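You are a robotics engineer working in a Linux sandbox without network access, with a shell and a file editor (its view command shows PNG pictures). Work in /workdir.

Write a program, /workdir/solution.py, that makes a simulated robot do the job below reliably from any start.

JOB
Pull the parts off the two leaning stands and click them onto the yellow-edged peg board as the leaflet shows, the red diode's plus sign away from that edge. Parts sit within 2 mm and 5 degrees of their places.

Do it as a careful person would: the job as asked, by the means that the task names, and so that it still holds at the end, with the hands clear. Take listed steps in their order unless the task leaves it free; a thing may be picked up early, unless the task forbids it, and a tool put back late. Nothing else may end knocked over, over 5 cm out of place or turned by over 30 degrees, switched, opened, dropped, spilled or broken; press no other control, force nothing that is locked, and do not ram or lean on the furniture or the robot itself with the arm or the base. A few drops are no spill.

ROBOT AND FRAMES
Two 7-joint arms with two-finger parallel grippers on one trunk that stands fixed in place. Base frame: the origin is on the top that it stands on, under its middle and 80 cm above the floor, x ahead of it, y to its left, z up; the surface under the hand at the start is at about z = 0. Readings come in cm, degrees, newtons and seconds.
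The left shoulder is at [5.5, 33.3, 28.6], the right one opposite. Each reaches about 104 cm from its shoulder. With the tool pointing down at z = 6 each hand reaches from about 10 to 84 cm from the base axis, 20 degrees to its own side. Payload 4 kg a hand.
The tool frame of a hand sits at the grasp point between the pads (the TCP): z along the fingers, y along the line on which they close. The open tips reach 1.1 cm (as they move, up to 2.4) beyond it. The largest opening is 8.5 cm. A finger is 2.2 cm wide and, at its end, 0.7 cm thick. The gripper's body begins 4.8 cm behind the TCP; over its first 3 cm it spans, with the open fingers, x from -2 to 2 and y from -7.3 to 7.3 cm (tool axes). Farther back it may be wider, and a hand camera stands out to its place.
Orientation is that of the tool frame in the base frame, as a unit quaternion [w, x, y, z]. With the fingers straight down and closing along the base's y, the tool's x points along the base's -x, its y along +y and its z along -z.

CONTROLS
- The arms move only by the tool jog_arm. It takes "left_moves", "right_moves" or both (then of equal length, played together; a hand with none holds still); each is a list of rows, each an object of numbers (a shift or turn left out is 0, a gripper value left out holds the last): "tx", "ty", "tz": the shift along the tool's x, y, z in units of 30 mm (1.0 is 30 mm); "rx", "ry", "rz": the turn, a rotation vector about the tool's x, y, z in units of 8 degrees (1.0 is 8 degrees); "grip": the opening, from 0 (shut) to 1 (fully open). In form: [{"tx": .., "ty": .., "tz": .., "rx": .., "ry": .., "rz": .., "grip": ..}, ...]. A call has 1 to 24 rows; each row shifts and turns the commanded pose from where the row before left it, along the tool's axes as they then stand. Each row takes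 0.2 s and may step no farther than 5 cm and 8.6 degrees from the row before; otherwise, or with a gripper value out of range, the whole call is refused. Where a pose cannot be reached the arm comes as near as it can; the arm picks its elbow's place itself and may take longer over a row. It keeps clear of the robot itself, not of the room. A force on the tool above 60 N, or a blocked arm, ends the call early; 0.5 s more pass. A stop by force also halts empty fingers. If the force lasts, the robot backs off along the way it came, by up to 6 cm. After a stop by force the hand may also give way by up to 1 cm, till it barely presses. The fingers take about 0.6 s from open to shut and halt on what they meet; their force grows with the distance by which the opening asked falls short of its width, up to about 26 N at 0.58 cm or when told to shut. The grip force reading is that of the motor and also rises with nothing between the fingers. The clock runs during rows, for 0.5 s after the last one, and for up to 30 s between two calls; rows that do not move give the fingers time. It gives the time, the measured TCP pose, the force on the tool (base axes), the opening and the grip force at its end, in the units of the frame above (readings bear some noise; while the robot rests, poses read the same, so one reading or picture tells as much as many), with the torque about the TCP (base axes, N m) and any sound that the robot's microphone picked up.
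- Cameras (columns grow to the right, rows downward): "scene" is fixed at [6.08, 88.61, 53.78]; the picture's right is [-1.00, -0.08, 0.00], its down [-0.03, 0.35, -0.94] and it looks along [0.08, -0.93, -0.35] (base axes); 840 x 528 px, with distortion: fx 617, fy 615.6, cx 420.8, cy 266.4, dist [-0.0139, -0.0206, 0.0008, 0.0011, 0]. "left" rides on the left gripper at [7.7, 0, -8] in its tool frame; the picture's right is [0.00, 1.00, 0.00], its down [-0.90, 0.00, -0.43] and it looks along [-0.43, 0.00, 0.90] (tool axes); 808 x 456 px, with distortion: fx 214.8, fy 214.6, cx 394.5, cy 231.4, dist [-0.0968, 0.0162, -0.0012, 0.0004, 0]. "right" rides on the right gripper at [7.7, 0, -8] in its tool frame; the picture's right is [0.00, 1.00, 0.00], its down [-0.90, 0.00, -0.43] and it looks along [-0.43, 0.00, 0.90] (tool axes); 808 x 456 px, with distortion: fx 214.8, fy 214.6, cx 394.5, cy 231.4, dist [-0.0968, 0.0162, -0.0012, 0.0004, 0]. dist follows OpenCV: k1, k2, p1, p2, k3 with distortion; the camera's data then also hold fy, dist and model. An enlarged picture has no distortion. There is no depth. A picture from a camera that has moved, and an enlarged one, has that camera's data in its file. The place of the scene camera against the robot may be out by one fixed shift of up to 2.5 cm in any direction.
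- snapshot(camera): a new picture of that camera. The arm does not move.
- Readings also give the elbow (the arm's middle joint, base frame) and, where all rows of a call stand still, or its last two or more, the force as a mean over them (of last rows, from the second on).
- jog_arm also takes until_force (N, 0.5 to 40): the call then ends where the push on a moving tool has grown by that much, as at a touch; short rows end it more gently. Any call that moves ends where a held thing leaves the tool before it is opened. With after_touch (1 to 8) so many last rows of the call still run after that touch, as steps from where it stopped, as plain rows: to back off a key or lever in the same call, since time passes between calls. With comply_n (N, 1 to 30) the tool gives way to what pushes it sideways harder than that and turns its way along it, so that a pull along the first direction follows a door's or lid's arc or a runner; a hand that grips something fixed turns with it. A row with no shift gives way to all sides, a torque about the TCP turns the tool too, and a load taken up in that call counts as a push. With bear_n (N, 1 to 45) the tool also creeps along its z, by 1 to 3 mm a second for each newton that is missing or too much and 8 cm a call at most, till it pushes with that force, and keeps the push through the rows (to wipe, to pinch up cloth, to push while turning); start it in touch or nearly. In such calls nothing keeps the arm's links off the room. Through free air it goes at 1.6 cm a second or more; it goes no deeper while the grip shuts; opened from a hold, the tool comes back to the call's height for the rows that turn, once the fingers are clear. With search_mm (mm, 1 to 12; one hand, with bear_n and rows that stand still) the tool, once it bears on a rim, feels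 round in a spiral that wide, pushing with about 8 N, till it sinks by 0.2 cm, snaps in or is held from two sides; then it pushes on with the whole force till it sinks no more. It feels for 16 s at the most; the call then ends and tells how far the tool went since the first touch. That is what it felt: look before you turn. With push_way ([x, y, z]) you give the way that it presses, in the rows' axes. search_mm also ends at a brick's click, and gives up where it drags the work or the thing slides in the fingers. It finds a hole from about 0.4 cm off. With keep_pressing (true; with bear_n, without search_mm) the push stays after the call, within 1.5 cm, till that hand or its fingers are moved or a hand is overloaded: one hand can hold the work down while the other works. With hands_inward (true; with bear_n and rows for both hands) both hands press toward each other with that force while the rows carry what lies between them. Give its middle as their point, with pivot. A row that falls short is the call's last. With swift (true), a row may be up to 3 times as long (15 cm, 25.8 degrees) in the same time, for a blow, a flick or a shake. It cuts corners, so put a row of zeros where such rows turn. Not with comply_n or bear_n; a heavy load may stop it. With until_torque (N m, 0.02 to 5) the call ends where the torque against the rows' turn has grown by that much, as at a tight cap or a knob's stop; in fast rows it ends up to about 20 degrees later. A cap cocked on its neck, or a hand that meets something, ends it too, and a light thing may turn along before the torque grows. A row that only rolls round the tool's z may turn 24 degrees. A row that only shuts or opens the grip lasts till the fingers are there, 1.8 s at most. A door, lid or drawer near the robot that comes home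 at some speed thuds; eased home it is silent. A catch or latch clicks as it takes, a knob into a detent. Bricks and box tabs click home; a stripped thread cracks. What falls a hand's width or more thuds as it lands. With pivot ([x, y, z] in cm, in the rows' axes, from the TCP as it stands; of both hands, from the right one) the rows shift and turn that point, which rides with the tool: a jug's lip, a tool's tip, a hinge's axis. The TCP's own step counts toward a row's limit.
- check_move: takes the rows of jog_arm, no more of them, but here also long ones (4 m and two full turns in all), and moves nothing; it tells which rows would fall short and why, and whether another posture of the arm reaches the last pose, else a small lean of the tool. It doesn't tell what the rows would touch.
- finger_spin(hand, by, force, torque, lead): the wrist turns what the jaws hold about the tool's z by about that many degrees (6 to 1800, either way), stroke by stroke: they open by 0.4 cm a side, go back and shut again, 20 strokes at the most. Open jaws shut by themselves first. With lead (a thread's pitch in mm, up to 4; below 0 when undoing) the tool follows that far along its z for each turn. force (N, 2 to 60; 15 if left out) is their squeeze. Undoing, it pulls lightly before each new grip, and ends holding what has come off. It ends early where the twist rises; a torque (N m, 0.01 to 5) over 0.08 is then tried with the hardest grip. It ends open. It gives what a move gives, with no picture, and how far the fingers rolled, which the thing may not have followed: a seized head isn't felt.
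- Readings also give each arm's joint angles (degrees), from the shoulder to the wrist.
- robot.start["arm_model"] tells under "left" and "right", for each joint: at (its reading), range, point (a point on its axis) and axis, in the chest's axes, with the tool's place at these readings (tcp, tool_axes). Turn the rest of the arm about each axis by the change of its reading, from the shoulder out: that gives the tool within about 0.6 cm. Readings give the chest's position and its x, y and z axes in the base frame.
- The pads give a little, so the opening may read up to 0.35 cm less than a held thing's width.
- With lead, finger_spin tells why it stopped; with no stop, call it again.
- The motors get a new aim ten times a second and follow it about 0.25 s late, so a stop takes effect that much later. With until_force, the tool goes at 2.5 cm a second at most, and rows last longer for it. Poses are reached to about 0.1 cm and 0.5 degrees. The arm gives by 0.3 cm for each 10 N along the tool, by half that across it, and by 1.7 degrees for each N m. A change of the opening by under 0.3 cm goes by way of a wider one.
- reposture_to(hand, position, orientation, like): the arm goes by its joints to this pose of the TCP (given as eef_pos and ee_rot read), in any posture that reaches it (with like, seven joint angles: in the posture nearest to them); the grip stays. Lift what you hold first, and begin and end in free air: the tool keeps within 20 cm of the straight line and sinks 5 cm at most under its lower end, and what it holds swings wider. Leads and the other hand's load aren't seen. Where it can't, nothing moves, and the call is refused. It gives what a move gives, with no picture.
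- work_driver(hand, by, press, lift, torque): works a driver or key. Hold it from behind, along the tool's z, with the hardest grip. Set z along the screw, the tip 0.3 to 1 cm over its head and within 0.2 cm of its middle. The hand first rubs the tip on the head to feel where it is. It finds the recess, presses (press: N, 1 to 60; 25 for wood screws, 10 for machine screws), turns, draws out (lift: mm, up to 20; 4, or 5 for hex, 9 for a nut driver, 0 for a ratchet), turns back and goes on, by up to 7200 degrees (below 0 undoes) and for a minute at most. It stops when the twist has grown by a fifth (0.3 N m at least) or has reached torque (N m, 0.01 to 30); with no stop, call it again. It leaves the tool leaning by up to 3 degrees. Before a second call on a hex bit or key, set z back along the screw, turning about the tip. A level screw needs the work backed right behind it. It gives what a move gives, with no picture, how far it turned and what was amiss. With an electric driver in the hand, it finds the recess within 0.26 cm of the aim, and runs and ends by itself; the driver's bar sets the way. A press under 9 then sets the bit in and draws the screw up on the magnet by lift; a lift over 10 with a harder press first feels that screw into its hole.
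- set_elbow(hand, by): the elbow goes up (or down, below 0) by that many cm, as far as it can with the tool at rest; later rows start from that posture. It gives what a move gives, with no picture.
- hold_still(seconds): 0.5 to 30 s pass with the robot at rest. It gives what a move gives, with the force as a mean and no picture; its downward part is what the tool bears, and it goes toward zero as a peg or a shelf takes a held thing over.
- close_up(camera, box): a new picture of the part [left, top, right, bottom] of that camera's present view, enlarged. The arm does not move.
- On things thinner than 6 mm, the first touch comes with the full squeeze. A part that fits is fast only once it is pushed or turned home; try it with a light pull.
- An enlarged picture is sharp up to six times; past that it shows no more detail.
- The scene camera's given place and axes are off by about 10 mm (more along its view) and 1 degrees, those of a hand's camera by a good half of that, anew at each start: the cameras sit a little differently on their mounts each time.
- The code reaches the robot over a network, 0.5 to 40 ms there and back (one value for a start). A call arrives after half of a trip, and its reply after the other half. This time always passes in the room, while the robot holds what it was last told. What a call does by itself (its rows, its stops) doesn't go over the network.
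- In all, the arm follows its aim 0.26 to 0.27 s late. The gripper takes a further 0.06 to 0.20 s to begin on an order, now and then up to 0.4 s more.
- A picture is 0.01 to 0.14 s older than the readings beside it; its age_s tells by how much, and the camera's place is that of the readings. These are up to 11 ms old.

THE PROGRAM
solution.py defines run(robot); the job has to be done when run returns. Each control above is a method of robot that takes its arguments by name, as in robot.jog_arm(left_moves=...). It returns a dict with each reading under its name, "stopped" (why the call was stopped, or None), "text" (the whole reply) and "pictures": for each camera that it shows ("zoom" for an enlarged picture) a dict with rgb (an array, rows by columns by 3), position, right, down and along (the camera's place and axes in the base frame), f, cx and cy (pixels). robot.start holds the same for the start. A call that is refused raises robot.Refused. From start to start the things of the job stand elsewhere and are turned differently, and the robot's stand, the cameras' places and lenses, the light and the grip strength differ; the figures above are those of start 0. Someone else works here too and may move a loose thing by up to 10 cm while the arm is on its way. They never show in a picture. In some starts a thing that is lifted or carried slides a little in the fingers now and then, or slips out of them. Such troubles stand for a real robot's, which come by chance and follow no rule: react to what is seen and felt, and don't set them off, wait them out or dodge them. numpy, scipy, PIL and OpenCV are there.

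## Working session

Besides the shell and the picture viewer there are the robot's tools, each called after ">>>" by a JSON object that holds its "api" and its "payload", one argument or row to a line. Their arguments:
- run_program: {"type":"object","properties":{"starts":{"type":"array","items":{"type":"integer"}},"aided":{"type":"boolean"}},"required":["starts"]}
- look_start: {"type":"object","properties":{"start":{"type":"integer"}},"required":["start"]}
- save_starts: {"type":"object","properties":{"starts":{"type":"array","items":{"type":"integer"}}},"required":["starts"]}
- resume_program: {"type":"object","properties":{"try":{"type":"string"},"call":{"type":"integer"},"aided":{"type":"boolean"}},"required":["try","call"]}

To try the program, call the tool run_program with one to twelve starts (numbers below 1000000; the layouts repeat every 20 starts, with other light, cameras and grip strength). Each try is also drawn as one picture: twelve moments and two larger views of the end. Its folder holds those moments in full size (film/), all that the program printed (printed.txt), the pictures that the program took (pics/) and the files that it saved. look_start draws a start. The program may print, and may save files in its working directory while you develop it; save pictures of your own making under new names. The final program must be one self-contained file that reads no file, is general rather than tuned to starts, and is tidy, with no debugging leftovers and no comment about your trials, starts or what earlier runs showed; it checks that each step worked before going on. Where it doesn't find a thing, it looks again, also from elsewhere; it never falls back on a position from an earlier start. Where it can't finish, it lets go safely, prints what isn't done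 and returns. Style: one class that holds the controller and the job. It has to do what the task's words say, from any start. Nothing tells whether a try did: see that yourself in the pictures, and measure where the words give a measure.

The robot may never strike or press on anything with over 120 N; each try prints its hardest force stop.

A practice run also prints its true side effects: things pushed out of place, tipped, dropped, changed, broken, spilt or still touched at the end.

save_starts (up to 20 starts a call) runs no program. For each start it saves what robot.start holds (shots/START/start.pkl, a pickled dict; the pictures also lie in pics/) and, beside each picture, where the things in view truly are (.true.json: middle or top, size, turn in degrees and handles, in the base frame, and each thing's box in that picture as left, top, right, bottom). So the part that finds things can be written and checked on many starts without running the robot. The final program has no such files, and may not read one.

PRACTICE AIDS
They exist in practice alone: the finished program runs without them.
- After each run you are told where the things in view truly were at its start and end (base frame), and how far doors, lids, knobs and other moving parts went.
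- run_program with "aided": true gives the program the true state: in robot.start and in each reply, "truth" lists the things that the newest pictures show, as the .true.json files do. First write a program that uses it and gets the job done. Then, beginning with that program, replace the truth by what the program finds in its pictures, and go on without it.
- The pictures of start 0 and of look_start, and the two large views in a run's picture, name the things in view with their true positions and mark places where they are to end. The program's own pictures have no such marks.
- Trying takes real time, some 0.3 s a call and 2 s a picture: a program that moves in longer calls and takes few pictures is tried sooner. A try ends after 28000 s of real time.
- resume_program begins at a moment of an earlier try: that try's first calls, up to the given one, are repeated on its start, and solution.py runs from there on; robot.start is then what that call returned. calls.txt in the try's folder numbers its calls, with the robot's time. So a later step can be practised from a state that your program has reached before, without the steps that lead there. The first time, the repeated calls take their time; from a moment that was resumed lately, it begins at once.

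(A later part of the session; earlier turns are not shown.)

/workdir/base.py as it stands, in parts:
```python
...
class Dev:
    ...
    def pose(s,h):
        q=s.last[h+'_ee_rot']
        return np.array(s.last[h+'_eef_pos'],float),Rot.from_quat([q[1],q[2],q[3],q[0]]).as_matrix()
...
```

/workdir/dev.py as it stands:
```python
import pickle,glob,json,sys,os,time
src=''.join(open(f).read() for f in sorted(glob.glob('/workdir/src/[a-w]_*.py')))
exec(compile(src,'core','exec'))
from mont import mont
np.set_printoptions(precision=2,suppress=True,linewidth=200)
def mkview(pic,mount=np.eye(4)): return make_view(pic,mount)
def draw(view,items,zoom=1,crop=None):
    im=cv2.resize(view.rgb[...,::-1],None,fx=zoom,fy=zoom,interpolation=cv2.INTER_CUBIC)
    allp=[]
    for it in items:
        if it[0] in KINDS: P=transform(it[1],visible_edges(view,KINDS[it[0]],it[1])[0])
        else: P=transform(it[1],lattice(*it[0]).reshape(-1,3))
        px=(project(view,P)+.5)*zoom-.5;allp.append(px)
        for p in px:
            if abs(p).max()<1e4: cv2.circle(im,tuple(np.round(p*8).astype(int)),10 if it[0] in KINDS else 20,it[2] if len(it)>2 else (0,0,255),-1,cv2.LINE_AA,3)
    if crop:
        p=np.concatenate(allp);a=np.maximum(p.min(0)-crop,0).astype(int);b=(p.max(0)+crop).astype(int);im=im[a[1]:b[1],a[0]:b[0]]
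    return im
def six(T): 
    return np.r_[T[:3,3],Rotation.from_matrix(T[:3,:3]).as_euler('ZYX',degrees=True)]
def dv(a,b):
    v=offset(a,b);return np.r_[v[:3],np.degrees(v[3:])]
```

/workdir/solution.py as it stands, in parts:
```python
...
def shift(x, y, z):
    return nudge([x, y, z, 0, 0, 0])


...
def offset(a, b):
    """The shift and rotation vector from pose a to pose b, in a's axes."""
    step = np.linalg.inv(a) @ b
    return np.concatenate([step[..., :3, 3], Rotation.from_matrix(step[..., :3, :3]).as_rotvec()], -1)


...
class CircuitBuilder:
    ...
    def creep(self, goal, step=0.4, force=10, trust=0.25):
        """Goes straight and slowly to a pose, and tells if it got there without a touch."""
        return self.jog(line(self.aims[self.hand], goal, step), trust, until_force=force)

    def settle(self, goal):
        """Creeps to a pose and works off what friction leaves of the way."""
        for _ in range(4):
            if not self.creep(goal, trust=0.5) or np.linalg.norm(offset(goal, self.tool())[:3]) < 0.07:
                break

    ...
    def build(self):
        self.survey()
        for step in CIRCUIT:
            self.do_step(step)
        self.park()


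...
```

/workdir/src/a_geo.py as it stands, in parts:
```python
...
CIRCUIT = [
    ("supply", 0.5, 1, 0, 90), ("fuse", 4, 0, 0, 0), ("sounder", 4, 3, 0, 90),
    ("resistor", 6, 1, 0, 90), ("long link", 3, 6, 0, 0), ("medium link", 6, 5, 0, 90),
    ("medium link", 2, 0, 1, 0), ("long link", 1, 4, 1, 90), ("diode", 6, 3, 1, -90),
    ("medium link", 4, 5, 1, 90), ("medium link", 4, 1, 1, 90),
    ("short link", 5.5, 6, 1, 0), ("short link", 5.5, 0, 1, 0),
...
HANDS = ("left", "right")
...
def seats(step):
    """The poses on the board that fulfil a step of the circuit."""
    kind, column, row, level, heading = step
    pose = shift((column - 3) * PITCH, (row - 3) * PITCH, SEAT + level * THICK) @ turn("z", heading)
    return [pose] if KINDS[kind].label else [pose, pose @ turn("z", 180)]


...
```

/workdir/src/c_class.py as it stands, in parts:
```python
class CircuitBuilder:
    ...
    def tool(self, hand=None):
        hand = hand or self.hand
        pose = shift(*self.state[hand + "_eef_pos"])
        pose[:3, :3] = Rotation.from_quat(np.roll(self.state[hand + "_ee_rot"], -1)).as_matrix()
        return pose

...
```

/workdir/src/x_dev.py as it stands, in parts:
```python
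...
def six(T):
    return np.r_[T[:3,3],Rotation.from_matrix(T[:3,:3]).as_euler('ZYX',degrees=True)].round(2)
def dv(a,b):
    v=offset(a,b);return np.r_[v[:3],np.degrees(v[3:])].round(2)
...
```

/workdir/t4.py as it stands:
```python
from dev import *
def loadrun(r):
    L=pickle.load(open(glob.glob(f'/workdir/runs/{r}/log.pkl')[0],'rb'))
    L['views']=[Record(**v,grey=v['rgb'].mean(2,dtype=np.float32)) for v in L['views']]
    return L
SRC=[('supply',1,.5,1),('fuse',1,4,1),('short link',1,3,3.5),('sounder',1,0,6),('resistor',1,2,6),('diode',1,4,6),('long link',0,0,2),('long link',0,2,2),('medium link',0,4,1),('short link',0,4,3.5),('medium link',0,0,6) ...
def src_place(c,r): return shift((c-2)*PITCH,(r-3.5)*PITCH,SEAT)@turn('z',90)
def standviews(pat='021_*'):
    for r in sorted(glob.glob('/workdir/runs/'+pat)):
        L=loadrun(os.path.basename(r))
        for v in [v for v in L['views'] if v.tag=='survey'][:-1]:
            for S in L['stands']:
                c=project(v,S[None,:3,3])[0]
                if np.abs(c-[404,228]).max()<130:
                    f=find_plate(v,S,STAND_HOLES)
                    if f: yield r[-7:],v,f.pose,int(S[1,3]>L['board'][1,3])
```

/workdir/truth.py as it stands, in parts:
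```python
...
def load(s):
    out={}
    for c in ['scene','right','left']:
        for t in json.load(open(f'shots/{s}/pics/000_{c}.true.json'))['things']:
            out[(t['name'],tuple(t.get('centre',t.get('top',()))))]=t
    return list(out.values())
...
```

View /workdir/v/a.png

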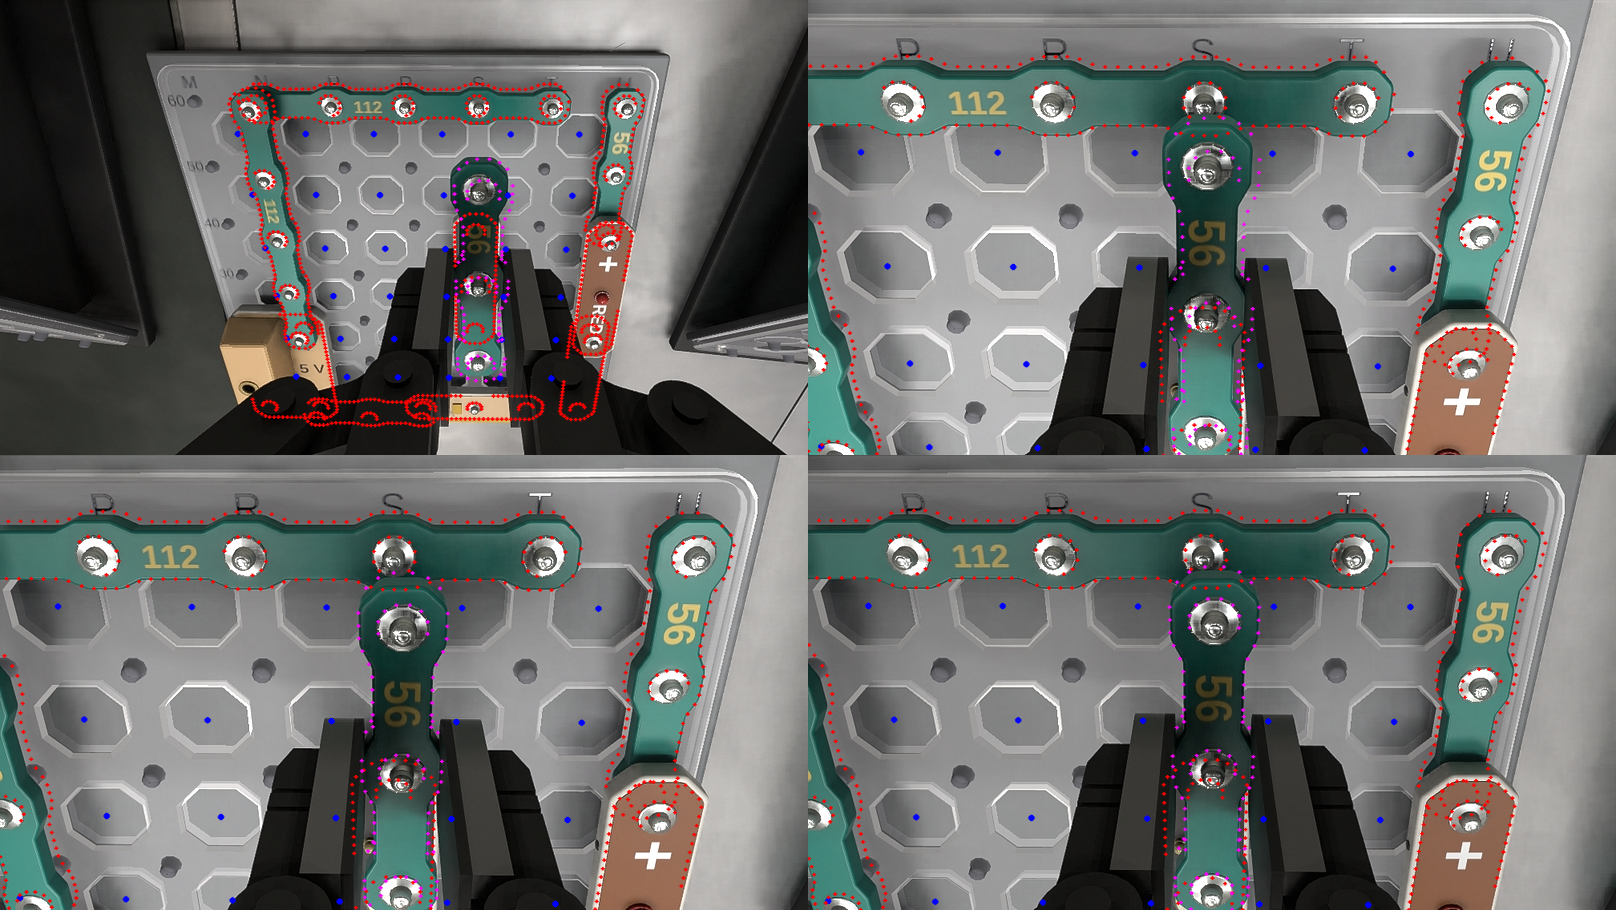

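View /workdir/runs/022_start13/film.png

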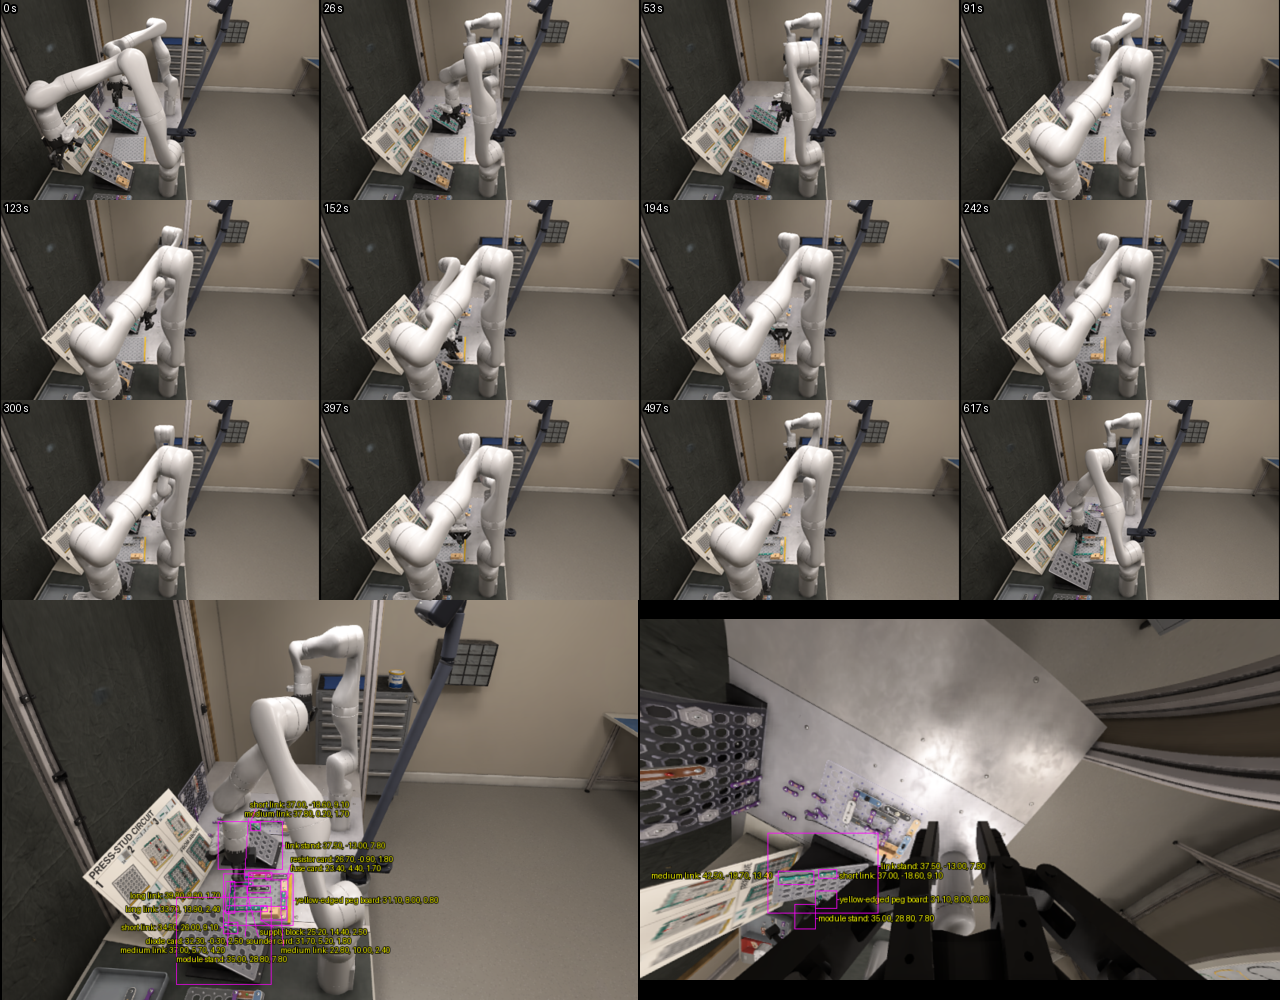

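```bash
cd /workdir && tail -25 runs/022_start13/calls.txt | cut -c1-200; ls runs/022_start13/pics | tail -5; grep -n "resistor" -A14 runs/022_start13/log.txt | grep -v "follow.*\] \[" | cut -c1-200 | head -40
```

```text
398 593.0 s close_up
399 593.5 s check_move
400 595.8 s jog_arm
401 595.8 s close_up
402 597.3 s jog_arm
403 598.0 s jog_arm
404 599.0 s jog_arm
405 599.8 s jog_arm
406 601.7 s jog_arm
407 603.0 s jog_arm
408 603.0 s check_move
409 603.8 s jog_arm
410 603.8 s close_up
411 605.4 s jog_arm
412 606.1 s jog_arm
413 608.4 s jog_arm
414 609.7 s jog_arm
415 609.7 s check_move
416 609.7 s close_up
417 611.5 s jog_arm
418 612.3 s jog_arm
419 613.0 s jog_arm
420 613.7 s jog_arm
421 616.0 s jog_arm
422 617.3 s jog_arm
446_zoom.png
455_zoom.json
455_zoom.png
461_zoom.json
461_zoom.png
60:[168 242 r] plan ('resistor', 6, 1, 0, 90) 3 right [   0.     0.    -2.6   -0.    -0.  -180. ] [ 40.35  28.62  13.09  -2.59 -37.79  -0.22] 
62:[174 253 r] check resistor [ 0.02 -0.03 -0.    0.02  0.25 -0.12] 1.0
64-[179 259 r] at [-0.01  0.05  0.07  0.    0.17 -0.04]
65-[180 260 r] closed 2.06 2.06 [-1.0, 0.1, -0.4]
68-[190 272 r] refit False [ 0.  0.  0.  0. -0. -0.]
69-[190 272 r] grip [ 0.14 -0.02 -0.05  0.19  0.56 -0.17] 1.0
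70-[191 274 r] settled [ 0.01  0.05  0.68 -0.14  0.09 -0.27]
71-[192 276 r]   jog_arm ['stopped in row 8 (right hand): the force on the tool changed by as much as was asked; the commanded pose now lies on the']
72-[192 276 r] pressed [-0.05  0.03  0.36 -0.23  0.44 -0.16] [0.6, 0.6, 1.1] 0
74-[196 278 r] refit False [ 0.  0.  0.  0. -0. -0.]
75-[196 278 r] grip [ 0.14 -0.02 -0.06 -0.05  0.5  -0.17] 1.0
76-[197 279 r] settled [-0.03  0.03  0.69  0.07 -0.22  0.3 ]
--
80:[203 287 r] check resistor [ 0.01  0.01 -0.    0.01  0.12 -0.12] 1.0
81-[203 287 r] plan ('long link', 3, 6, 0, 0) 5 right [ 0.    0.   -2.62  0.    0.    0.  ] [ 34.26  -7.36   6.12  -2.18 -38.06   0.27] 
83-[209 299 r] check long link [ 0.    0.    0.01 -0.1  -0.17 -0.06] 0.96
85-[215 306 r] at [ 0.03 -0.04  0.03  0.05  0.05  0.05]
86-[216 307 r] closed 1.4 1.38 [0.6, -0.1, 1.2]
89-[226 319 r] refit True [-0.02  0.02  0.03 -0.01  0.01 -0.09]
90-[226 319 r] grip [ 0.07  0.02 -0.14  0.29 -0.77 -0.07] 0.89
91-[227 321 r] settled [ 0.02  0.01  0.68 -0.03 -0.02  0.  ]
92-[228 323 r]   jog_arm ['heard: snap']
93-[228 323 r] pressed [ 0.01  0.08 -0.09  0.21 -0.11  0.  ] [1.2, -1.4, 5.2] 1
```

```bash
cd /workdir && cat > t7.py <<'EOF'
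from t4 import *
L=loadrun('022_start13')
v=L['views'][-1]
print('board',six(v.board))
for n,p in v.parts: print(n,six(p))
print('held',six(v.stated@np.linalg.inv(v.camera)@v.grip))
print(six(v.board@seats(CIRCUIT[9])[0]))
for h in HANDS: print(h,dv(np.eye(4),L['mounts'][h]))
for v in L['views']:
    if v.tag in('press_on','check_part'): print(v.n,v.hand,six(v.board))
EOF
python t7.py; python -c "
import cv2
i=cv2.imread('/workdir/runs/022_start13/film.png');print(i.shape)
cv2.imwrite('/workdir/v/a.png',cv2.resize(i[780:980,80:480],None,fx=3,fy=3,interpolation=cv2.INTER_CUBIC))"
```

```text
board [ 31.41   8.03   1.1  -85.05   0.13   0.65]
supply [25.23 14.52  1.16  4.95 -0.65  0.13]
fuse [ 23.28   4.51   1.11 -85.05   0.13   0.65]
diode [  32.13   -0.35    1.84 -175.05    0.65   -0.13]
sounder [31.65  5.24  1.2   4.95 -0.65  0.13]
resistor [26.56 -0.83  1.13  4.95 -0.65  0.13]
long link [ 39.78   8.75   1.3  -85.05   0.13   0.65]
long link [  33.71   13.84    1.9  -175.05    0.65   -0.13]
medium link [  37.71    0.14    1.25 -175.05    0.65   -0.13]
medium link [ 22.79  10.09   1.77 -85.05   0.13   0.65]
medium link [ 42.7  -18.93  13.02 177.96  37.83  -0.07]
short link [ 34.71  26.06   8.75  -2.71 -37.9   -0.03]
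short link [ 37.17 -18.73   8.72  -2.04 -37.83   0.07]
held [  37.04    5.57    3.81 -175.11    0.67   -0.03]
[37.22  5.72  1.92  4.95 -0.65  0.13]
left [-0.22 -0.03  0.61 -0.32 -0.53 -0.12]
right [-0.44  0.38  0.28  0.5   0.22  0.25]
82 right [ 31.4    8.09   1.1  -84.48  -0.06   0.02]
95 right [ 31.4    8.09   1.1  -84.48  -0.06   0.02]
98 right [ 31.38   8.03   1.18 -84.5   -0.21   0.19]
108 right [ 31.38   8.03   1.18 -84.5   -0.21   0.19]
114 right [ 31.39   8.04   1.17 -84.44  -0.06   0.21]
128 right [ 31.39   8.04   1.17 -84.44  -0.06   0.21]
131 right [ 31.42   8.09   1.07 -84.45  -0.07  -0.04]
138 right [ 31.41   8.08   1.13 -84.37   0.01  -0.05]
144 right [ 31.41   8.07   1.1  -84.45  -0.17  -0.16]
157 right [ 31.41   8.07   1.1  -84.45  -0.17  -0.16]
160 right [ 31.46   8.1    1.13 -84.52  -0.01   0.01]
168 right [ 31.48   8.1    1.17 -84.46  -0.04  -0.21]
174 right [ 31.44   8.09   1.13 -84.48   0.    -0.03]
187 right [ 31.44   8.09   1.13 -84.48   0.    -0.03]
190 right [ 31.49   8.1    1.11 -84.51   0.19  -0.01]
196 right [ 31.49   8.1    1.11 -84.51   0.19  -0.01]
203 right [ 31.49   8.1    1.11 -84.51   0.19  -0.01]
209 right [ 31.46   8.09   1.18 -84.61  -0.09   0.08]
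223 right [ 31.46   8.09   1.18 -84.61  -0.09   0.08]
226 right [ 31.37   8.13   1.14 -84.55  -0.26  -0.13]
233 right [ 31.39   8.15   1.17 -84.64  -0.24  -0.15]
239 right [ 31.36   8.14   1.14 -84.71  -0.05  -0.12]
252 right [ 31.36   8.14   1.14 -84.71  -0.05  -0.12]
255 right [ 31.44   8.15   1.16 -84.64   0.37  -0.14]
262 right [ 31.44   8.15   1.16 -84.64   0.37  -0.14]
268 right [ 31.45   8.08   1.19 -84.63   0.07   0.  ]
281 right [ 31.45   8.08   1.19 -84.63   0.07   0.  ]
284 right [ 31.37   8.07   1.11 -84.59  -0.2   -0.04]
293 right [ 31.41   8.06   1.11 -84.48  -0.03  -0.13]
305 left [ 31.37   8.07   1.14 -84.5    0.04  -0.23]
318 left [ 31.37   8.07   1.14 -84.5    0.04  -0.23]
321 left [ 31.33   8.02   1.14 -84.78  -0.19   0.11]
330 left [ 31.34   8.04   1.14 -84.78  -0.2   -0.12]
343 right [ 31.3    8.02   1.12 -84.77  -0.07  -0.21]
358 right [ 31.3    8.02   1.12 -84.77  -0.07  -0.21]
361 right [ 31.43   8.11   1.15 -84.58   0.23  -0.04]
370 right [ 31.43   8.11   1.15 -84.58   0.23  -0.04]
382 left [ 31.42   8.09   1.14 -84.55   0.09  -0.16]
398 left [ 31.42   8.09   1.14 -84.55   0.09  -0.16]
401 left [ 31.4    8.04   1.15 -84.87  -0.03   0.08]
410 left [ 31.4    8.05   1.08 -85.05   0.03   0.37]
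416 left [ 31.41   8.03   1.1  -85.05   0.13   0.65]
(1000, 1280, 3)
```

View /workdir/v/a.png

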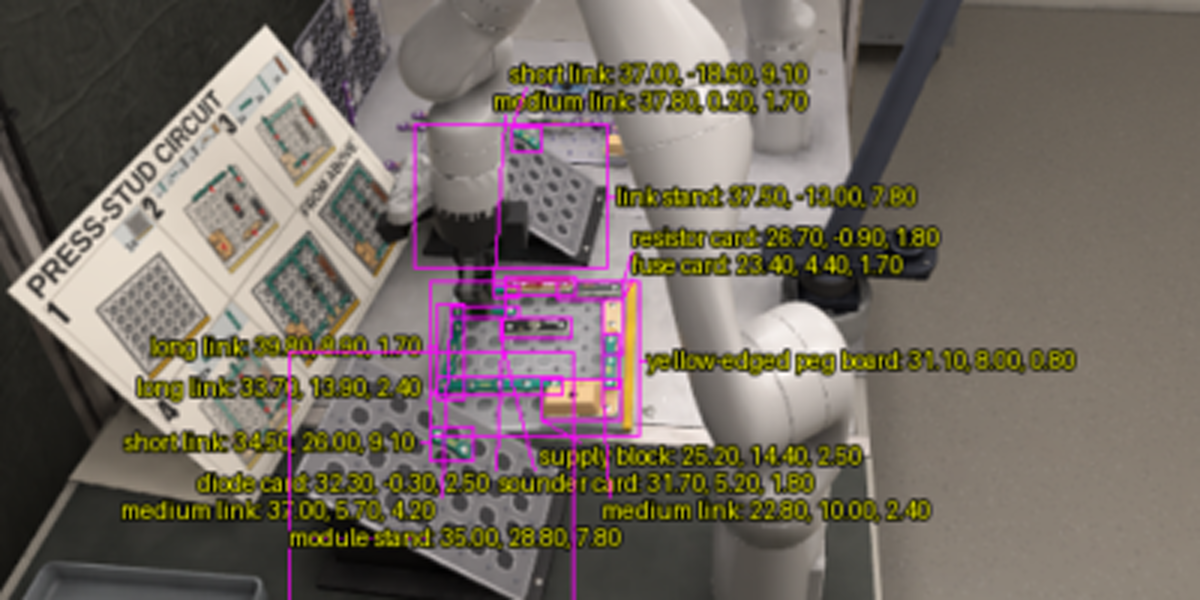

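```bash
cd /workdir && cat > t7.py <<'EOF'
from t4 import *
import re
for r in ('022_start13','022_start6'):
    L=loadrun(r);lines=open(f'runs/{r}/log.txt').read().split('\n')
    step=None
    for l in lines:
        if '] plan' in l: step=eval(l[l.index('('):l.index(')')+1])
        if '] grip' in l: g=l[l.index('grip')+4:]
        if '] settled' in l: st=np.array(l[l.index('settled [')+9:].split(']')[0].split(),float)
        if '] pressed' in l:
            n=int(l[1:].split()[0]);p=np.array(l[l.index('pressed [')+9:].split(']')[0].split(),float)
            F=np.array(eval(l[l.rindex('['):l.rindex(']')+1]))
            v=[v for v in L['views'] if v.n<n][-1];tool=v.stated@np.linalg.inv(v.camera)
            part=tool@v.grip
            R=tool[:3,:3].T@part[:3,:3]
            print(step[0][:6],step[3],v.hand[0],'settled',R@st[:3],'pressed',R@p[:3],'rot',R@p[3:],'F',tool[:3,:3].T@F,l[-1],'grip',R@np.array(g.split(']')[0].strip(' [').split(),float)[:3])
EOF
python t7.py
```

```text
supply 0 r settled [ 0.26  0.02 -0.71] pressed [ 0.04  0.   -0.02] rot [-0.27 -0.15 -0.06] F [ 0.39 -0.48 -0.26] 1 grip [-0.05  0.04  0.01]
fuse 0 r settled [ 0.18 -0.02 -0.69] pressed [ 0.05  0.09 -0.02] rot [ 0.11 -0.27 -0.05] F [ 0.83 -0.22  0.07] 1 grip [-0.11  0.02 -0.07]
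sounde 0 r settled [-0.04 -0.05 -0.69] pressed [0.1  0.09 0.08] rot [ 0.1  -0.38 -0.06] F [-0.18  3.74 -7.28] 1 grip [0.1  0.02 0.01]
resist 0 r settled [ 0.01 -0.05 -0.68] pressed [-0.05 -0.03 -0.36] rot [-0.23 -0.44  0.16] F [ 0.65 -0.54 -1.1 ] 0 grip [0.14 0.02 0.05]
resist 0 r settled [-0.02 -0.03 -0.69] pressed [ 0.12  0.1  -0.03] rot [-0.14 -0.14  0.27] F [ 1.81  0.09 -0.78] 1 grip [0.14 0.02 0.06]
long l 0 r settled [-0.02  0.01 -0.68] pressed [-0.01  0.08  0.09] rot [-0.21 -0.11  0.  ] F [-1.52  1.06 -5.2 ] 1 grip [-0.07  0.02  0.14]
medium 0 r settled [ 0.2   0.01 -0.72] pressed [0.13 0.12 0.02] rot [-0.07  0.27 -0.24] F [ 3.66 -0.47  0.37] 1 grip [-0.1   0.01  0.2 ]
medium 1 r settled [-0.05  0.03 -0.68] pressed [0.01 0.08 0.04] rot [-0.1 -0.1 -0. ] F [-1.02  0.   -7.3 ] 1 grip [-0.07  0.03  0.2 ]
long l 1 l settled [ 0.01 -0.03 -0.67] pressed [ 0.12 -0.1  -0.04] rot [ 0.11 -0.12 -0.04] F [ 3.47 -3.9  -0.33] 1 grip [-0.13 -0.09  0.16]
diode 1 r settled [-0.03  0.05 -0.72] pressed [ 0.13  0.11 -0.03] rot [ 0.1  -0.21 -0.29] F [1.39 0.24 1.8 ] 1 grip [-0.02  0.02  0.04]
medium 1 l settled [ 0.01  0.04 -0.76] pressed [ 0.05 -0.03 -0.41] rot [ 0.01  0.   -0.13] F [-0.73  0.24 -0.8 ] 0 grip [ 0.11 -0.09  0.08]
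medium 1 l settled [ 0.01  0.02 -0.66] pressed [-0.04 -0.01 -0.36] rot [-0.   -0.02  0.05] F [-0.28 -1.33 -0.59] 0 grip [ 0.08 -0.1   0.11]
medium 1 l settled [-0.05 -0.04 -0.69] pressed [-0.02 -0.03 -0.38] rot [ 0.12 -0.11 -0.2 ] F [ 0.05 -0.4  -0.5 ] 0 grip [ 0.08 -0.09  0.1 ]
supply 0 r settled [ 0.26  0.06 -0.67] pressed [ 0.04  0.06 -0.  ] rot [-0.69 -0.02 -0.32] F [ 1.6  -2.03 -0.38] 1 grip [ 0.04 -0.04  0.05]
fuse 0 r settled [ 0.13 -0.02 -0.63] pressed [ 0.05 -0.04 -0.29] rot [0.   0.03 0.03] F [-0.89 -1.45  0.22] 0 grip [-0.02 -0.06 -0.  ]
fuse 0 r settled [ 0.12  0.06 -0.69] pressed [-0.02 -0.09 -0.08] rot [-0.09 -0.24  0.11] F [-0.76 -0.34 -0.18] 1 grip [-0.01 -0.06 -0.01]
sounde 0 r settled [-0.04 -0.03 -0.71] pressed [-0.2  -0.06 -0.02] rot [-0.02 -0.65 -0.13] F [-4.08 -0.43 -1.21] 1 grip [-0.06 -0.06 -0.05]
resist 0 r settled [ 0.04  0.02 -0.74] pressed [-0.17 -0.04 -0.04] rot [ 0.12 -0.46  0.04] F [ 0.6  -0.07 -0.8 ] 1 grip [-0.24 -0.06 -0.11]
long l 0 l settled [-0.05  0.02 -0.69] pressed [0.06 0.14 0.09] rot [ 0.1  -0.06 -0.01] F [-0.5   0.07 -0.6 ] 1 grip [-0.08  0.01  0.14]
medium 0 l settled [ 0.27 -0.01 -0.55] pressed [ 0.07  0.08 -0.03] rot [-0.22  0.02  0.4 ] F [ 1.43 -0.18 -2.43] 0 grip [-0.01 -0.    0.09]
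medium 0 l settled [ 0.38  0.01 -0.61] pressed [ 0.17  0.05 -0.18] rot [ 0.04  0.08 -0.04] F [ 0.05  1.09 -0.91] 0 grip [-0.01 -0.    0.1 ]
medium 0 l settled [ 0.32  0.03 -0.63] pressed [ 0.1   0.06 -0.02] rot [0.08 0.02 0.29] F [ 1.62  1.26 -0.63] 0 grip [-0.01 -0.    0.09]
```

```bash
cd /workdir && cat > src/x_dev.py <<'EOF'


import pickle, time, traceback, sys, copy
np.set_printoptions(precision=2, suppress=True, linewidth=200)
def six(T):
    return np.r_[T[:3,3],Rotation.from_matrix(T[:3,:3]).as_euler('ZYX',degrees=True)].round(2)
def dv(a,b):
    v=offset(a,b);return np.r_[v[:3],np.degrees(v[3:])].round(2)
class Spy:
    def __init__(s,robot,log,start=None):
        s.r=robot;s.start=start or robot.start;s.Refused=robot.Refused;s.log=log;s.n=0;s.low=99;s.t=0;s.spent={}
    def __getattr__(s,name):
        def call(**kw):
            s.n+=1
            t=time.time();r=getattr(s.r,name)(**kw);s.spent[name]=round(s.spent.get(name,0)+time.time()-t,1)
            if 't' in r: s.t=r['t']
            extra=[l for l in r['text'].split('\n') if not l.startswith(('left','right','chest','head','t:'))]
            if name=='check_move':
                if 'fall short' in r['text']: s.log('  CHECK',r['text'][:260].replace('\n',' '))
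            elif name not in('snapshot','close_up'):
                s.low=min(s.low,r['left_elbow'][2],r['right_elbow'][2])
                extra=[(e[:e.index(' (')]+' touch' if 'by as much as was asked' in e else e[:250]) for e in extra if e and 'mean' not in e]
                if extra: s.log('  %s'%name,extra)
            return r
        return call
class Dev(CircuitBuilder):
    def __init__(s,robot,start=None):
        s.lines=open('log.txt','w');s.views=[];s.saved={}
        super().__init__(Spy(robot,s.note,start));s.t0=time.time();s.state=robot.start
    def note(s,*a):
        print('[%d %.0f %s]'%(s.robot.n,s.robot.t,s.hand[0]),*[six(x) if getattr(x,'shape',0)==(4,4) else x for x in a],file=s.lines,flush=True)
    def keep(s,v):
        f=sys._getframe(2)
        s.views.append(dict({k:x for k,x in vars(v).items() if k!='grey'},tag=f.f_code.co_name,hand=s.hand,n=s.robot.n,board=s.board.pose,stands=[x.pose for x in s.stands],grip=s.grip,held=s.held and s.held.name,
            camera=s.cameras[s.hand],parts=[(p.name,p.plate.pose@p.place) for p in s.parts if p is not s.held],opening=s.openings[s.hand]));return v
    def snapshot(s): return s.keep(super().snapshot())
    def zoom(s,*a): return s.keep(super().zoom(*a))
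    def save(s):
        old=[getattr(x,'views',None) for x in s.stands]
        for x in s.stands: x.views=[]
        s.saved[s.robot.n]=pickle.dumps({k:v for k,v in vars(s).items() if k not in('robot','lines','views','saved','state','t0')})
        for x,o in zip(s.stands,old): x.views=o
    def send(s,*a,**k):
        s.save();return super().send(*a,**k)
    def follow(s,goal):
        s.save()
        ok=super().follow(goal)
        s.note('follow',sys._getframe(1).f_code.co_name,goal,ok and np.round(s.state[s.hand+'_joint angles']).astype(int),ok and dv(goal,s.tool())[:3]);return ok
    def calibrate(s):
        r=super().calibrate();s.note('mount',dv(np.eye(4),s.mounts[s.hand]),s.board.pose);return r
def run(robot):
    if 'RESUME' in globals():
        L=pickle.load(open('/workdir/runs/%s/log.pkl'%RESUME[0],'rb'))
        d=Dev(robot,L['start'] if 'start' in L else pickle.load(open('/workdir/shots/%s/start.pkl'%RESUME[0].split('start')[1],'rb')))
        if 'saved' in L: vars(d).update(pickle.loads(L['saved'][RESUME[1]]))
        d.L=L;d.robot.n=RESUME[1]
    else: d=Dev(robot)
    try: MAIN(d)
    except Exception:
        d.note(traceback.format_exc());print(traceback.format_exc()[-400:])
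    d.note('end: real %.0f s, lowest elbow %.0f'%(time.time()-d.t0,d.robot.low),d.robot.spent,'cpu',round(time.process_time()))
    pickle.dump(dict(views=d.views,mounts=d.mounts,board=d.board.pose,stands=[x.pose for x in d.stands],leaflet=d.leaflet,saved=d.saved,start=dict(d.robot.start)),open('log.pkl','wb'))
EOF
sed -i "s/if k not in('robot','lines','views','saved','state','t0')/if k not in('robot','lines','views','saved','state','t0','L')/" src/x_dev.py
cat > build.sh <<'EOF'
#!/bin/bash
# build.sh [main-expression | file.py]
cd /workdir
cat src/[a-w]_*.py src/x_dev.py > solution.py
if [ -f "$1" ]; then cat "$1" >> solution.py; else echo "def MAIN(d): ${1:-d.build()}" >> solution.py; fi
python -c "import ast;ast.parse(open('/workdir/solution.py').read())"
EOF
cat > e1.py <<'EOF'
RESUME=('022_start13',405)
def old(d,step,k):
    v=[v for v in d.L['views'] if v['n']>RESUME[1]][0]
    d.hand=v['hand'];d.mounts=d.L['mounts'];d.board.pose=v['board'];d.grip=v['grip'];d.aims={h:d.tool(h) for h in HANDS}
    return seats(step)[k]
def MAIN(d):
    seat=old(d,CIRCUIT[9],1)
    S=d.board.pose@seat
    def over(x,y,h): return S@shift(x,y,h)@np.linalg.inv(d.grip)
    d.note('now',dv(S,d.tool()@d.grip))
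    for x,y in [(0,0),(.15,0),(-.15,0),(0,.15),(0,-.15),(.15,.15),(-.15,.15),(.15,-.15),(-.15,-.15),(.3,0),(-.3,0),(0,.3),(0,-.3)]:
        d.settle(over(x,y,.6))
        a=dv(S,d.tool()@d.grip)[:3]
        d.creep(over(x,y,.1),.1,6)
        d.note((x,y),a,dv(S,d.tool()@d.grip),d.state[d.hand+'_force'],d.state[d.hand+'_wrist_torque'],d.snaps)
        if d.snaps: break
        d.creep(over(x,y,.6),force=20)
EOF
./build.sh e1.py
```

```text
(no output)
```

>>> {"api": "resume_program", "payload": {
  "try": "022_start13",
  "call": 405
}}

```text
start 13: the program ran to its end; ended at 607 s after 14 calls; force stops 0; side effects: pc low is still touched; picture: runs/023_start13/film.png
truly, at the start (base frame, cm): yellow-edged peg board middle [31.2, 8.0, 0.8], turned -84.0 degrees; supply block middle [28.8, 33.3, 5.4], turned -93.0 degrees; fuse card middle [28.9, 23.4, 4.8], turned -3.0 degrees; sounder card middle [40.4, 34.2, 13.5], turned -3.0 degrees; resistor card middle [40.1, 28.6, 13.5], turned -3.0 degrees; long link middle [34.0, -7.3, 6.5], turned -2.0 degrees; medium link middle [42.8, -7.5, 13.4], turned -2.0 degrees; diode card middle [39.9, 23.0, 13.5], turned -3.0 degrees; long link middle [33.8, -12.8, 6.5], turned -2.0 degrees; medium link middle [42.6, -13.1, 13.4], turned -2.0 degrees; medium link middle [31.5, -18.4, 4.8], turned -2.0 degrees; medium link middle [42.5, -18.7, 13.4], turned -2.0 degrees; short link middle [34.5, 26.0, 9.1], turned -3.0 degrees; short link middle [37.0, -18.5, 9.1], turned -2.0 degrees; link stand middle [37.5, -13.0, 7.8], turned -92.0 degrees; three-stud link middle [52.5, 43.0, 0.9], turned -93.0 degrees
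truly, at the end (base frame, cm): yellow-edged peg board middle [31.2, 8.0, 0.8], turned -84.0 degrees; supply block middle [25.2, 14.4, 2.5], turned -85.0 degrees; fuse card middle [23.4, 4.4, 1.7], turned -84.0 degrees; sounder card middle [31.8, 5.2, 1.8], turned 6.0 degrees; resistor card middle [26.4, -0.8, 2.1], turned 6.0 degrees; long link middle [34.0, -7.2, 6.5], turned -2.0 degrees; medium link middle [38.8, 0.3, 1.9], turned -175.0 degrees; diode card middle [32.3, -0.3, 3.0], turned -174.0 degrees; long link middle [33.7, 13.9, 2.4], turned -174.0 degrees; medium link middle [23.6, 10.1, 2.6], turned -79.0 degrees; medium link middle [37.3, 5.8, 2.4], turned -175.0 degrees; medium link middle [42.5, -18.7, 13.4], turned -2.0 degrees; short link middle [34.5, 26.0, 9.1], turned -2.0 degrees; short link middle [37.0, -18.5, 9.1], turned -2.0 degrees; link stand middle [37.5, -13.0, 7.8], turned -92.0 degrees; module stand middle [35.0, 28.8, 7.8], turned -92.0 degrees
truly, parts that move: fan switch slides from 0 (shut) to 6 (open) mm: 0 at the start, 0 to 0 on the way, 0 at the end; speed knob turns from 0 (shut) to 180 (open) degrees: -0 at the start, -0 to -0 on the way, -0 at the end
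```

```bash
cd /workdir && cat runs/023_start13/log.txt | cut -c1-200; ls runs/ | tail -3; for r in 013 014 015 016 017 018 019; do echo == $r; cat runs/${r}_*/printed.txt | head -12 | cut -c1-160; done
```

```text
[405 0 l] now [ 0.01 -0.    0.75 -0.23  0.24  0.13]
[407 596 l] (0, 0) [0.02 0.01 0.6 ] [-0.02  0.02  0.3   0.33 -0.13  0.13] [-1.0, -0.8, 4.2] [-0.03, 0.11, -0.02] 0
[413 602 l] (0.15, 0) [0.12 0.08 0.63] [ 0.03  0.06  0.24 -0.12  0.    0.24] [-0.4, -1.4, 3.5] [-0.01, 0.09, 0.02] 0
[419 607 l]   jog_arm ['heard: snap']
[419 607 l] (-0.15, 0) [-0.12 -0.04  0.59] [-0.29 -0.13  0.09  0.33 -0.13 -0.21] [1.7, 0.9, -1.0] [-0.04, -0.1, -0.01] 1
[419 607 l] end: real 40 s, lowest elbow 62 {'jog_arm': 39.5} cpu 2
022_start13
022_start6
023_start13
== 013
go left [42. 34. 42.] err [-0.12  0.03 -0.12] [ 0.11 -0.11 -0.  ] F [0.0, -0.4, -0.8] t 1.2 
go right [37. -4. 42.] err [-0.26 -0.09 -0.1 ] [0. 0. 0.] F [-0.3, -0.5, -0.7] t 2.4 
left [-78.0, 16.4, 0.0, 66.3, 0.1, 97.5, 8.0]
right [54.9, 17.7, 9.9, 64.6, -3.1, 98.1, -45.6]
base180 right hand would fall short: row 10, 11, 12, 13, 14, 15, 16 (row 10: the arm would meet the other arm; short by 1.0 cm and 0.0 degrees; no clear posture
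base90 right hand would fall short: row 9, 10, 11, 12, 13, 14, 15, 16 (row 9: the arm would meet the robot's body; short by 1.1 cm and 0.0 degrees; no clear pos
base270 right hand would fall short: row 9, 10, 11, 12, 13, 14, 15, 16 (row 9: the arm would meet the robot's body; short by 1.2 cm and 0.0 degrees; no clear po
mast0 right hand would fall short: row 18, 19, 20 (row 18: the arm would meet the robot's body; short by 1.3 cm and 0.0 degrees; no clear posture reaches the la
mast5 right hand would fall short: row 18, 19, 20 (row 18: the arm would meet the robot's body; short by 0.6 cm and 0.0 degrees; no clear posture reaches the la
mast10 every row is in reach
mast15 every row is in reach
mast20 every row is in reach
== 014
go right [41.5   0.81  4.6 ] err [-0.01  0.03  0.  ] [-0.12 -0.11  0.06] F [0.0, -0.4, -1.1] t 59.5 
go right [41.5   0.81  4.4 ] err [0.03 0.14 0.04] [-0.12 -0.11  0.06] F [-0.1, -0.6, -1.0] t 60.7 
low p [41.47  0.95  4.36] Ft [ 0.08 -0.61  1.  ] Tt [-0.   -0.02  0.02] op 1.39 29.9 t 60.7 []
open p [41.42  0.95  4.34] Ft [-0.22 -0.49  0.2 ] Tt [-0.01 -0.03  0.01] op 2.27 0.0 t 62.0 []
go right [41.5   0.81  3.95] err [ 0.11  0.01 -0.06] [-0.12 -0.11  0.06] F [0.4, -0.3, 0.0] t 64.3 
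shut p [41.39  0.82  4.01] Ft [-0.01 -0.3  -0.2 ] Tt [-0.   -0.01 -0.03] op 1.42 29.6 t 65.9 []
lift p [41.5   0.82  4.22] Ft [-0.  -0.1 -0.5] Tt [ 0.04 -0.   -0.05] op 1.42 29.9 t 67.2 []
lift p [41.49  0.83  4.47] Ft [ 0.2  -0.01 -0.8 ] Tt [-0.01 -0.01 -0.01] op 1.42 29.9 t 68.6 []
lift p [41.59  0.83  4.76] Ft [-0.13 -0.7  -0.  ] Tt [-0.02  0.    0.03] op 1.42 29.8 t 70.0 []
go right [41.5   0.81  4.6 ] err [ 0.03 -0.08  0.  ] [-0.12 -0.11  0.06] F [-0.5, -0.7, 0.3] t 73.7 
go right [41.5   0.81  4.15] err [0.05 0.1  0.01] [0.   0.   0.06] F [0.0, -1.1, 0.5] t 75.5 
low p [41.45  0.91  4.14] Ft [-0.04 -1.1  -0.5 ] Tt [0.02 0.05 0.01] op 1.42 30.5 t 75.5 []
== 015
go right [41.5   0.81  4.9 ] err [-0.01  0.02 -0.14] [0.   0.   0.06] F [-0.5, -0.4, 0.0] t 126.4 
press p [41.52  0.78  4.96] Ft [ 0.3  -0.11  0.1 ] Tt [0.01 0.03 0.01] op 0.0 24.1 t 127.8 []
press p [41.5   0.77  4.85] Ft [-0.4   0.01  0.3 ] Tt [ 0.01 -0.01  0.  ] op 0.0 24.0 t 129.1 []
press p [41.55  0.78  4.72] Ft [-0.39  0.41  0.2 ] Tt [ 0.01 -0.   -0.01] op 0.0 23.7 t 130.4 []
press p [41.53  0.79  4.59] Ft [-0.34 -1.19  0.  ] Tt [-0.04  0.02 -0.02] op 0.0 19.4 t 131.8 []
press p [41.55  0.88  4.61] Ft [-0.82 -0.47 -1.6 ] Tt [ 0.04 -0.06  0.01] op 0.0 20.0 t 133.1 []
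press p [41.55  0.89  4.61] Ft [-0.07 -1.8  -2.4 ] Tt [ 0.02 -0.01 -0.02] op 0.0 19.7 t 134.5 []
press p [41.55  0.9   4.6 ] Ft [-0.05 -1.5  -4.6 ] Tt [ 0.01 -0.    0.04] op 0.0 19.9 t 135.8 []
press p [41.55  0.9   4.59] Ft [ 0.82 -1.83 -6.7 ] Tt [ 0.06 -0.02 -0.  ] op 0.0 20.8 t 137.2 []
press p [41.55  0.9   4.59] Ft [ 1.39 -2.57 -8.4 ] Tt [ 0.05  0.02 -0.  ] op 0.0 20.5 t 138.5 []
press p [41.55  0.89  4.58] Ft [  1.12  -1.62 -10.61] Tt [ 0.06  0.02 -0.  ] op 0.0 20.3 t 139.9 []
press p [41.55  0.9   4.58] Ft [  1.73  -4.09 -12.8 ] Tt [ 0.07  0.09 -0.02] op 0.0 20.0 t 141.2 []
== 016
go right [41.5   0.81  6.  ] err [ 0.01  0.06 -0.08] [0.   0.   0.06] F [-0.6, -0.4, -0.2] t 126.4 
go right [41.5   0.81  3.95] err [-0.06 -0.07  0.04] [0.   0.   0.06] F [-0.3, 0.0, 0.2] t 130.0 
shut p [41.57  0.8   3.89] Ft [-0.4   0.01 -0.1 ] Tt [ 0.05 -0.03  0.  ] op 1.42 30.0 t 131.7 []
lift p [41.57  0.8   4.21] Ft [2.74 1.41 4.7 ] Tt [ 0.01 -0.03  0.03] op 1.42 29.7 t 133.5 []
go right [41.5   0.81  4.2 ] err [-0.09 -0.02  0.02] [0.   0.   0.06] F [-0.4, 0.7, -4.4] t 134.2 
open p [41.57  0.8   4.12] Ft [ 0.32  0.69 -0.5 ] Tt [-0.01  0.08 -0.02] op 2.28 0.0 t 136.1 []
go right [41.5   0.81  6.  ] err [-0.1   0.07  0.03] [0.   0.   0.06] F [0.8, -0.5, -1.0] t 136.8 
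== 017
low p [41.47  0.95  4.36] Ft [ 0.08 -0.61  1.  ] Tt [-0.   -0.02  0.02] op 1.39 29.9 t 60.7 []
open p [41.42  0.95  4.34] Ft [-0.22 -0.49  0.2 ] Tt [-0.01 -0.03  0.01] op 2.27 0.0 t 62.0 []
shut p [41.45  0.85  3.99] Ft [-0.01 -0.3  -0.3 ] Tt [-0.   -0.01 -0.03] op 1.42 29.6 t 65.8 []
lift p [41.43  0.83  4.25] Ft [-0.  -0.1 -0.5] Tt [ 0.04 -0.   -0.05] op 1.42 29.9 t 67.2 []
lift p [41.5   0.82  4.47] Ft [ 0.2  -0.01 -0.8 ] Tt [-0.01 -0.01 -0.01] op 1.42 29.9 t 68.5 []
lift p [41.58  0.81  4.78] Ft [-0.13 -0.7  -0.  ] Tt [-0.02  0.    0.03] op 1.42 29.8 t 69.8 []
low p [41.48  0.93  4.09] Ft [ 0.93 -2.03 -0.6 ] Tt [ 0.02  0.02 -0.03] op 1.42 29.9 t 75.3 []
open p [41.46  1.04  4.1 ] Ft [ 0.3  -0.11  1.2 ] Tt [-0.   -0.01 -0.01] op 2.29 0.0 t 76.9 []
shut p [41.47  0.8   3.89] Ft [0.26 1.59 0.1 ] Tt [0.02 0.02 0.02] op 1.39 30.0 t 80.7 []
lift p [41.47  0.79  4.22] Ft [ 0.71  0.37 -0.5 ] Tt [ 0.04 -0.03 -0.  ] op 1.39 29.7 t 82.0 []
lift p [41.43  0.76  4.52] Ft [ 0.6   0.08 -0.  ] Tt [-0.02  0.    0.03] op 1.39 29.9 t 83.4 []
lift p [41.48  0.75  4.84] Ft [ 0.39 -0.41  1.  ] Tt [-0.01  0.01 -0.02] op 1.39 29.7 t 84.7 []
== 018
go left [25. 58. 38.] err [ 0.04 -0.15 -0.01] [ 0.23 -0.23  0.11] F [-0.4, 0.5, 0.3] t 2.5 
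-0.15 -0.15 -0.21  0.1|-0.13 -0.16 -0.16  0.0|-0.13 -0.16 -0.16  0.0|-0.13 -0.17 -0.16  0.0|-0.13 -0.16 -0.16  0.0|-0.13 -0.17 -0.16  0.0|-0.13 -0.16 -0.16  0.0
-0.14  0.08 -0.11  0.0|-0.14  0.08 -0.11  0.0|-0.14  0.08 -0.10  0.0|-0.14  0.08 -0.10  0.0|-0.14  0.08 -0.10  0.0|-0.14  0.08 -0.10  0.0|-0.14  0.08 -0.10  0.0
-0.08  0.01 -0.10  0.0|-0.08  0.01 -0.10  0.0|-0.07  0.01 -0.09  0.0|-0.08  0.01 -0.10  0.0|
-0.06 -0.03  0.15  0.0|-0.04 -0.01  0.20  0.1|-0.04 -0.01  0.20  0.1|-0.04 -0.02  0.19  0.2|-0.04 -0.01  0.20  0.2|-0.04 -0.02  0.20  0.1|-0.04 -0.01  0.20  0.2
-0.01 -0.05  0.12  0.2|-0.02 -0.06  0.13  0.1|-0.02 -0.05  0.14  0.1|-0.02 -0.05  0.14  0.1|-0.02 -0.05  0.14  0.1|-0.02 -0.05  0.14  0.1|-0.02 -0.05  0.14  0.1
-0.04  0.06 -0.04  0.1|-0.04  0.05 -0.03  0.1|-0.04  0.05 -0.03  0.1|-0.04  0.05 -0.03  0.1|
 0.06  0.30 -0.41  0.2| 0.08  0.29 -0.37  0.1| 0.08  0.29 -0.37  0.1| 0.08  0.29 -0.38  0.2| 0.08  0.29 -0.37  0.1| 0.08  0.29 -0.37  0.1| 0.08  0.29 -0.37  0.1
-0.09  0.15 -0.12  0.2|-0.09  0.17 -0.11  0.2|-0.08  0.17 -0.10  0.1|-0.08  0.17 -0.11  0.1|-0.08  0.17 -0.11  0.1|-0.08  0.17 -0.11  0.1|-0.08  0.17 -0.11  0.1
-0.07  0.11  0.01  0.1|-0.08  0.11  0.02  0.2|-0.07  0.11  0.02  0.1|-0.07  0.11  0.02  0.1|
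-0.19 -0.02 -0.07  0.2|-0.18 -0.03 -0.02  0.1|-0.18 -0.05 -0.00  0.1|-0.18 -0.05 -0.01  0.2|-0.18 -0.05 -0.01  0.1|-0.18 -0.05 -0.01  0.2|-0.18 -0.05 -0.01  0.1
-0.06  0.07 -0.02  0.2|-0.07  0.06 -0.01  0.2|-0.07  0.06 -0.01  0.1|-0.07  0.06 -0.01  0.2|-0.07  0.06 -0.01  0.2|-0.07  0.06 -0.01  0.2|-0.07  0.06 -0.01  0.2
== 019
 survey
    views += self.calibrate()
             ~~~~~~~~~~~~~~^^
  File "solution.py", line 850, in calibrate
    r=super().calibrate();s.note('mount',dv(np.eye(4),s.mounts[s.hand]),s.board.pose);return r
  File "solution.py", line 780, in calibrate
    raise RuntimeError("the %s camera gets too few views of the board" % self.hand)
RuntimeError: the right camera gets too few views of the board
```

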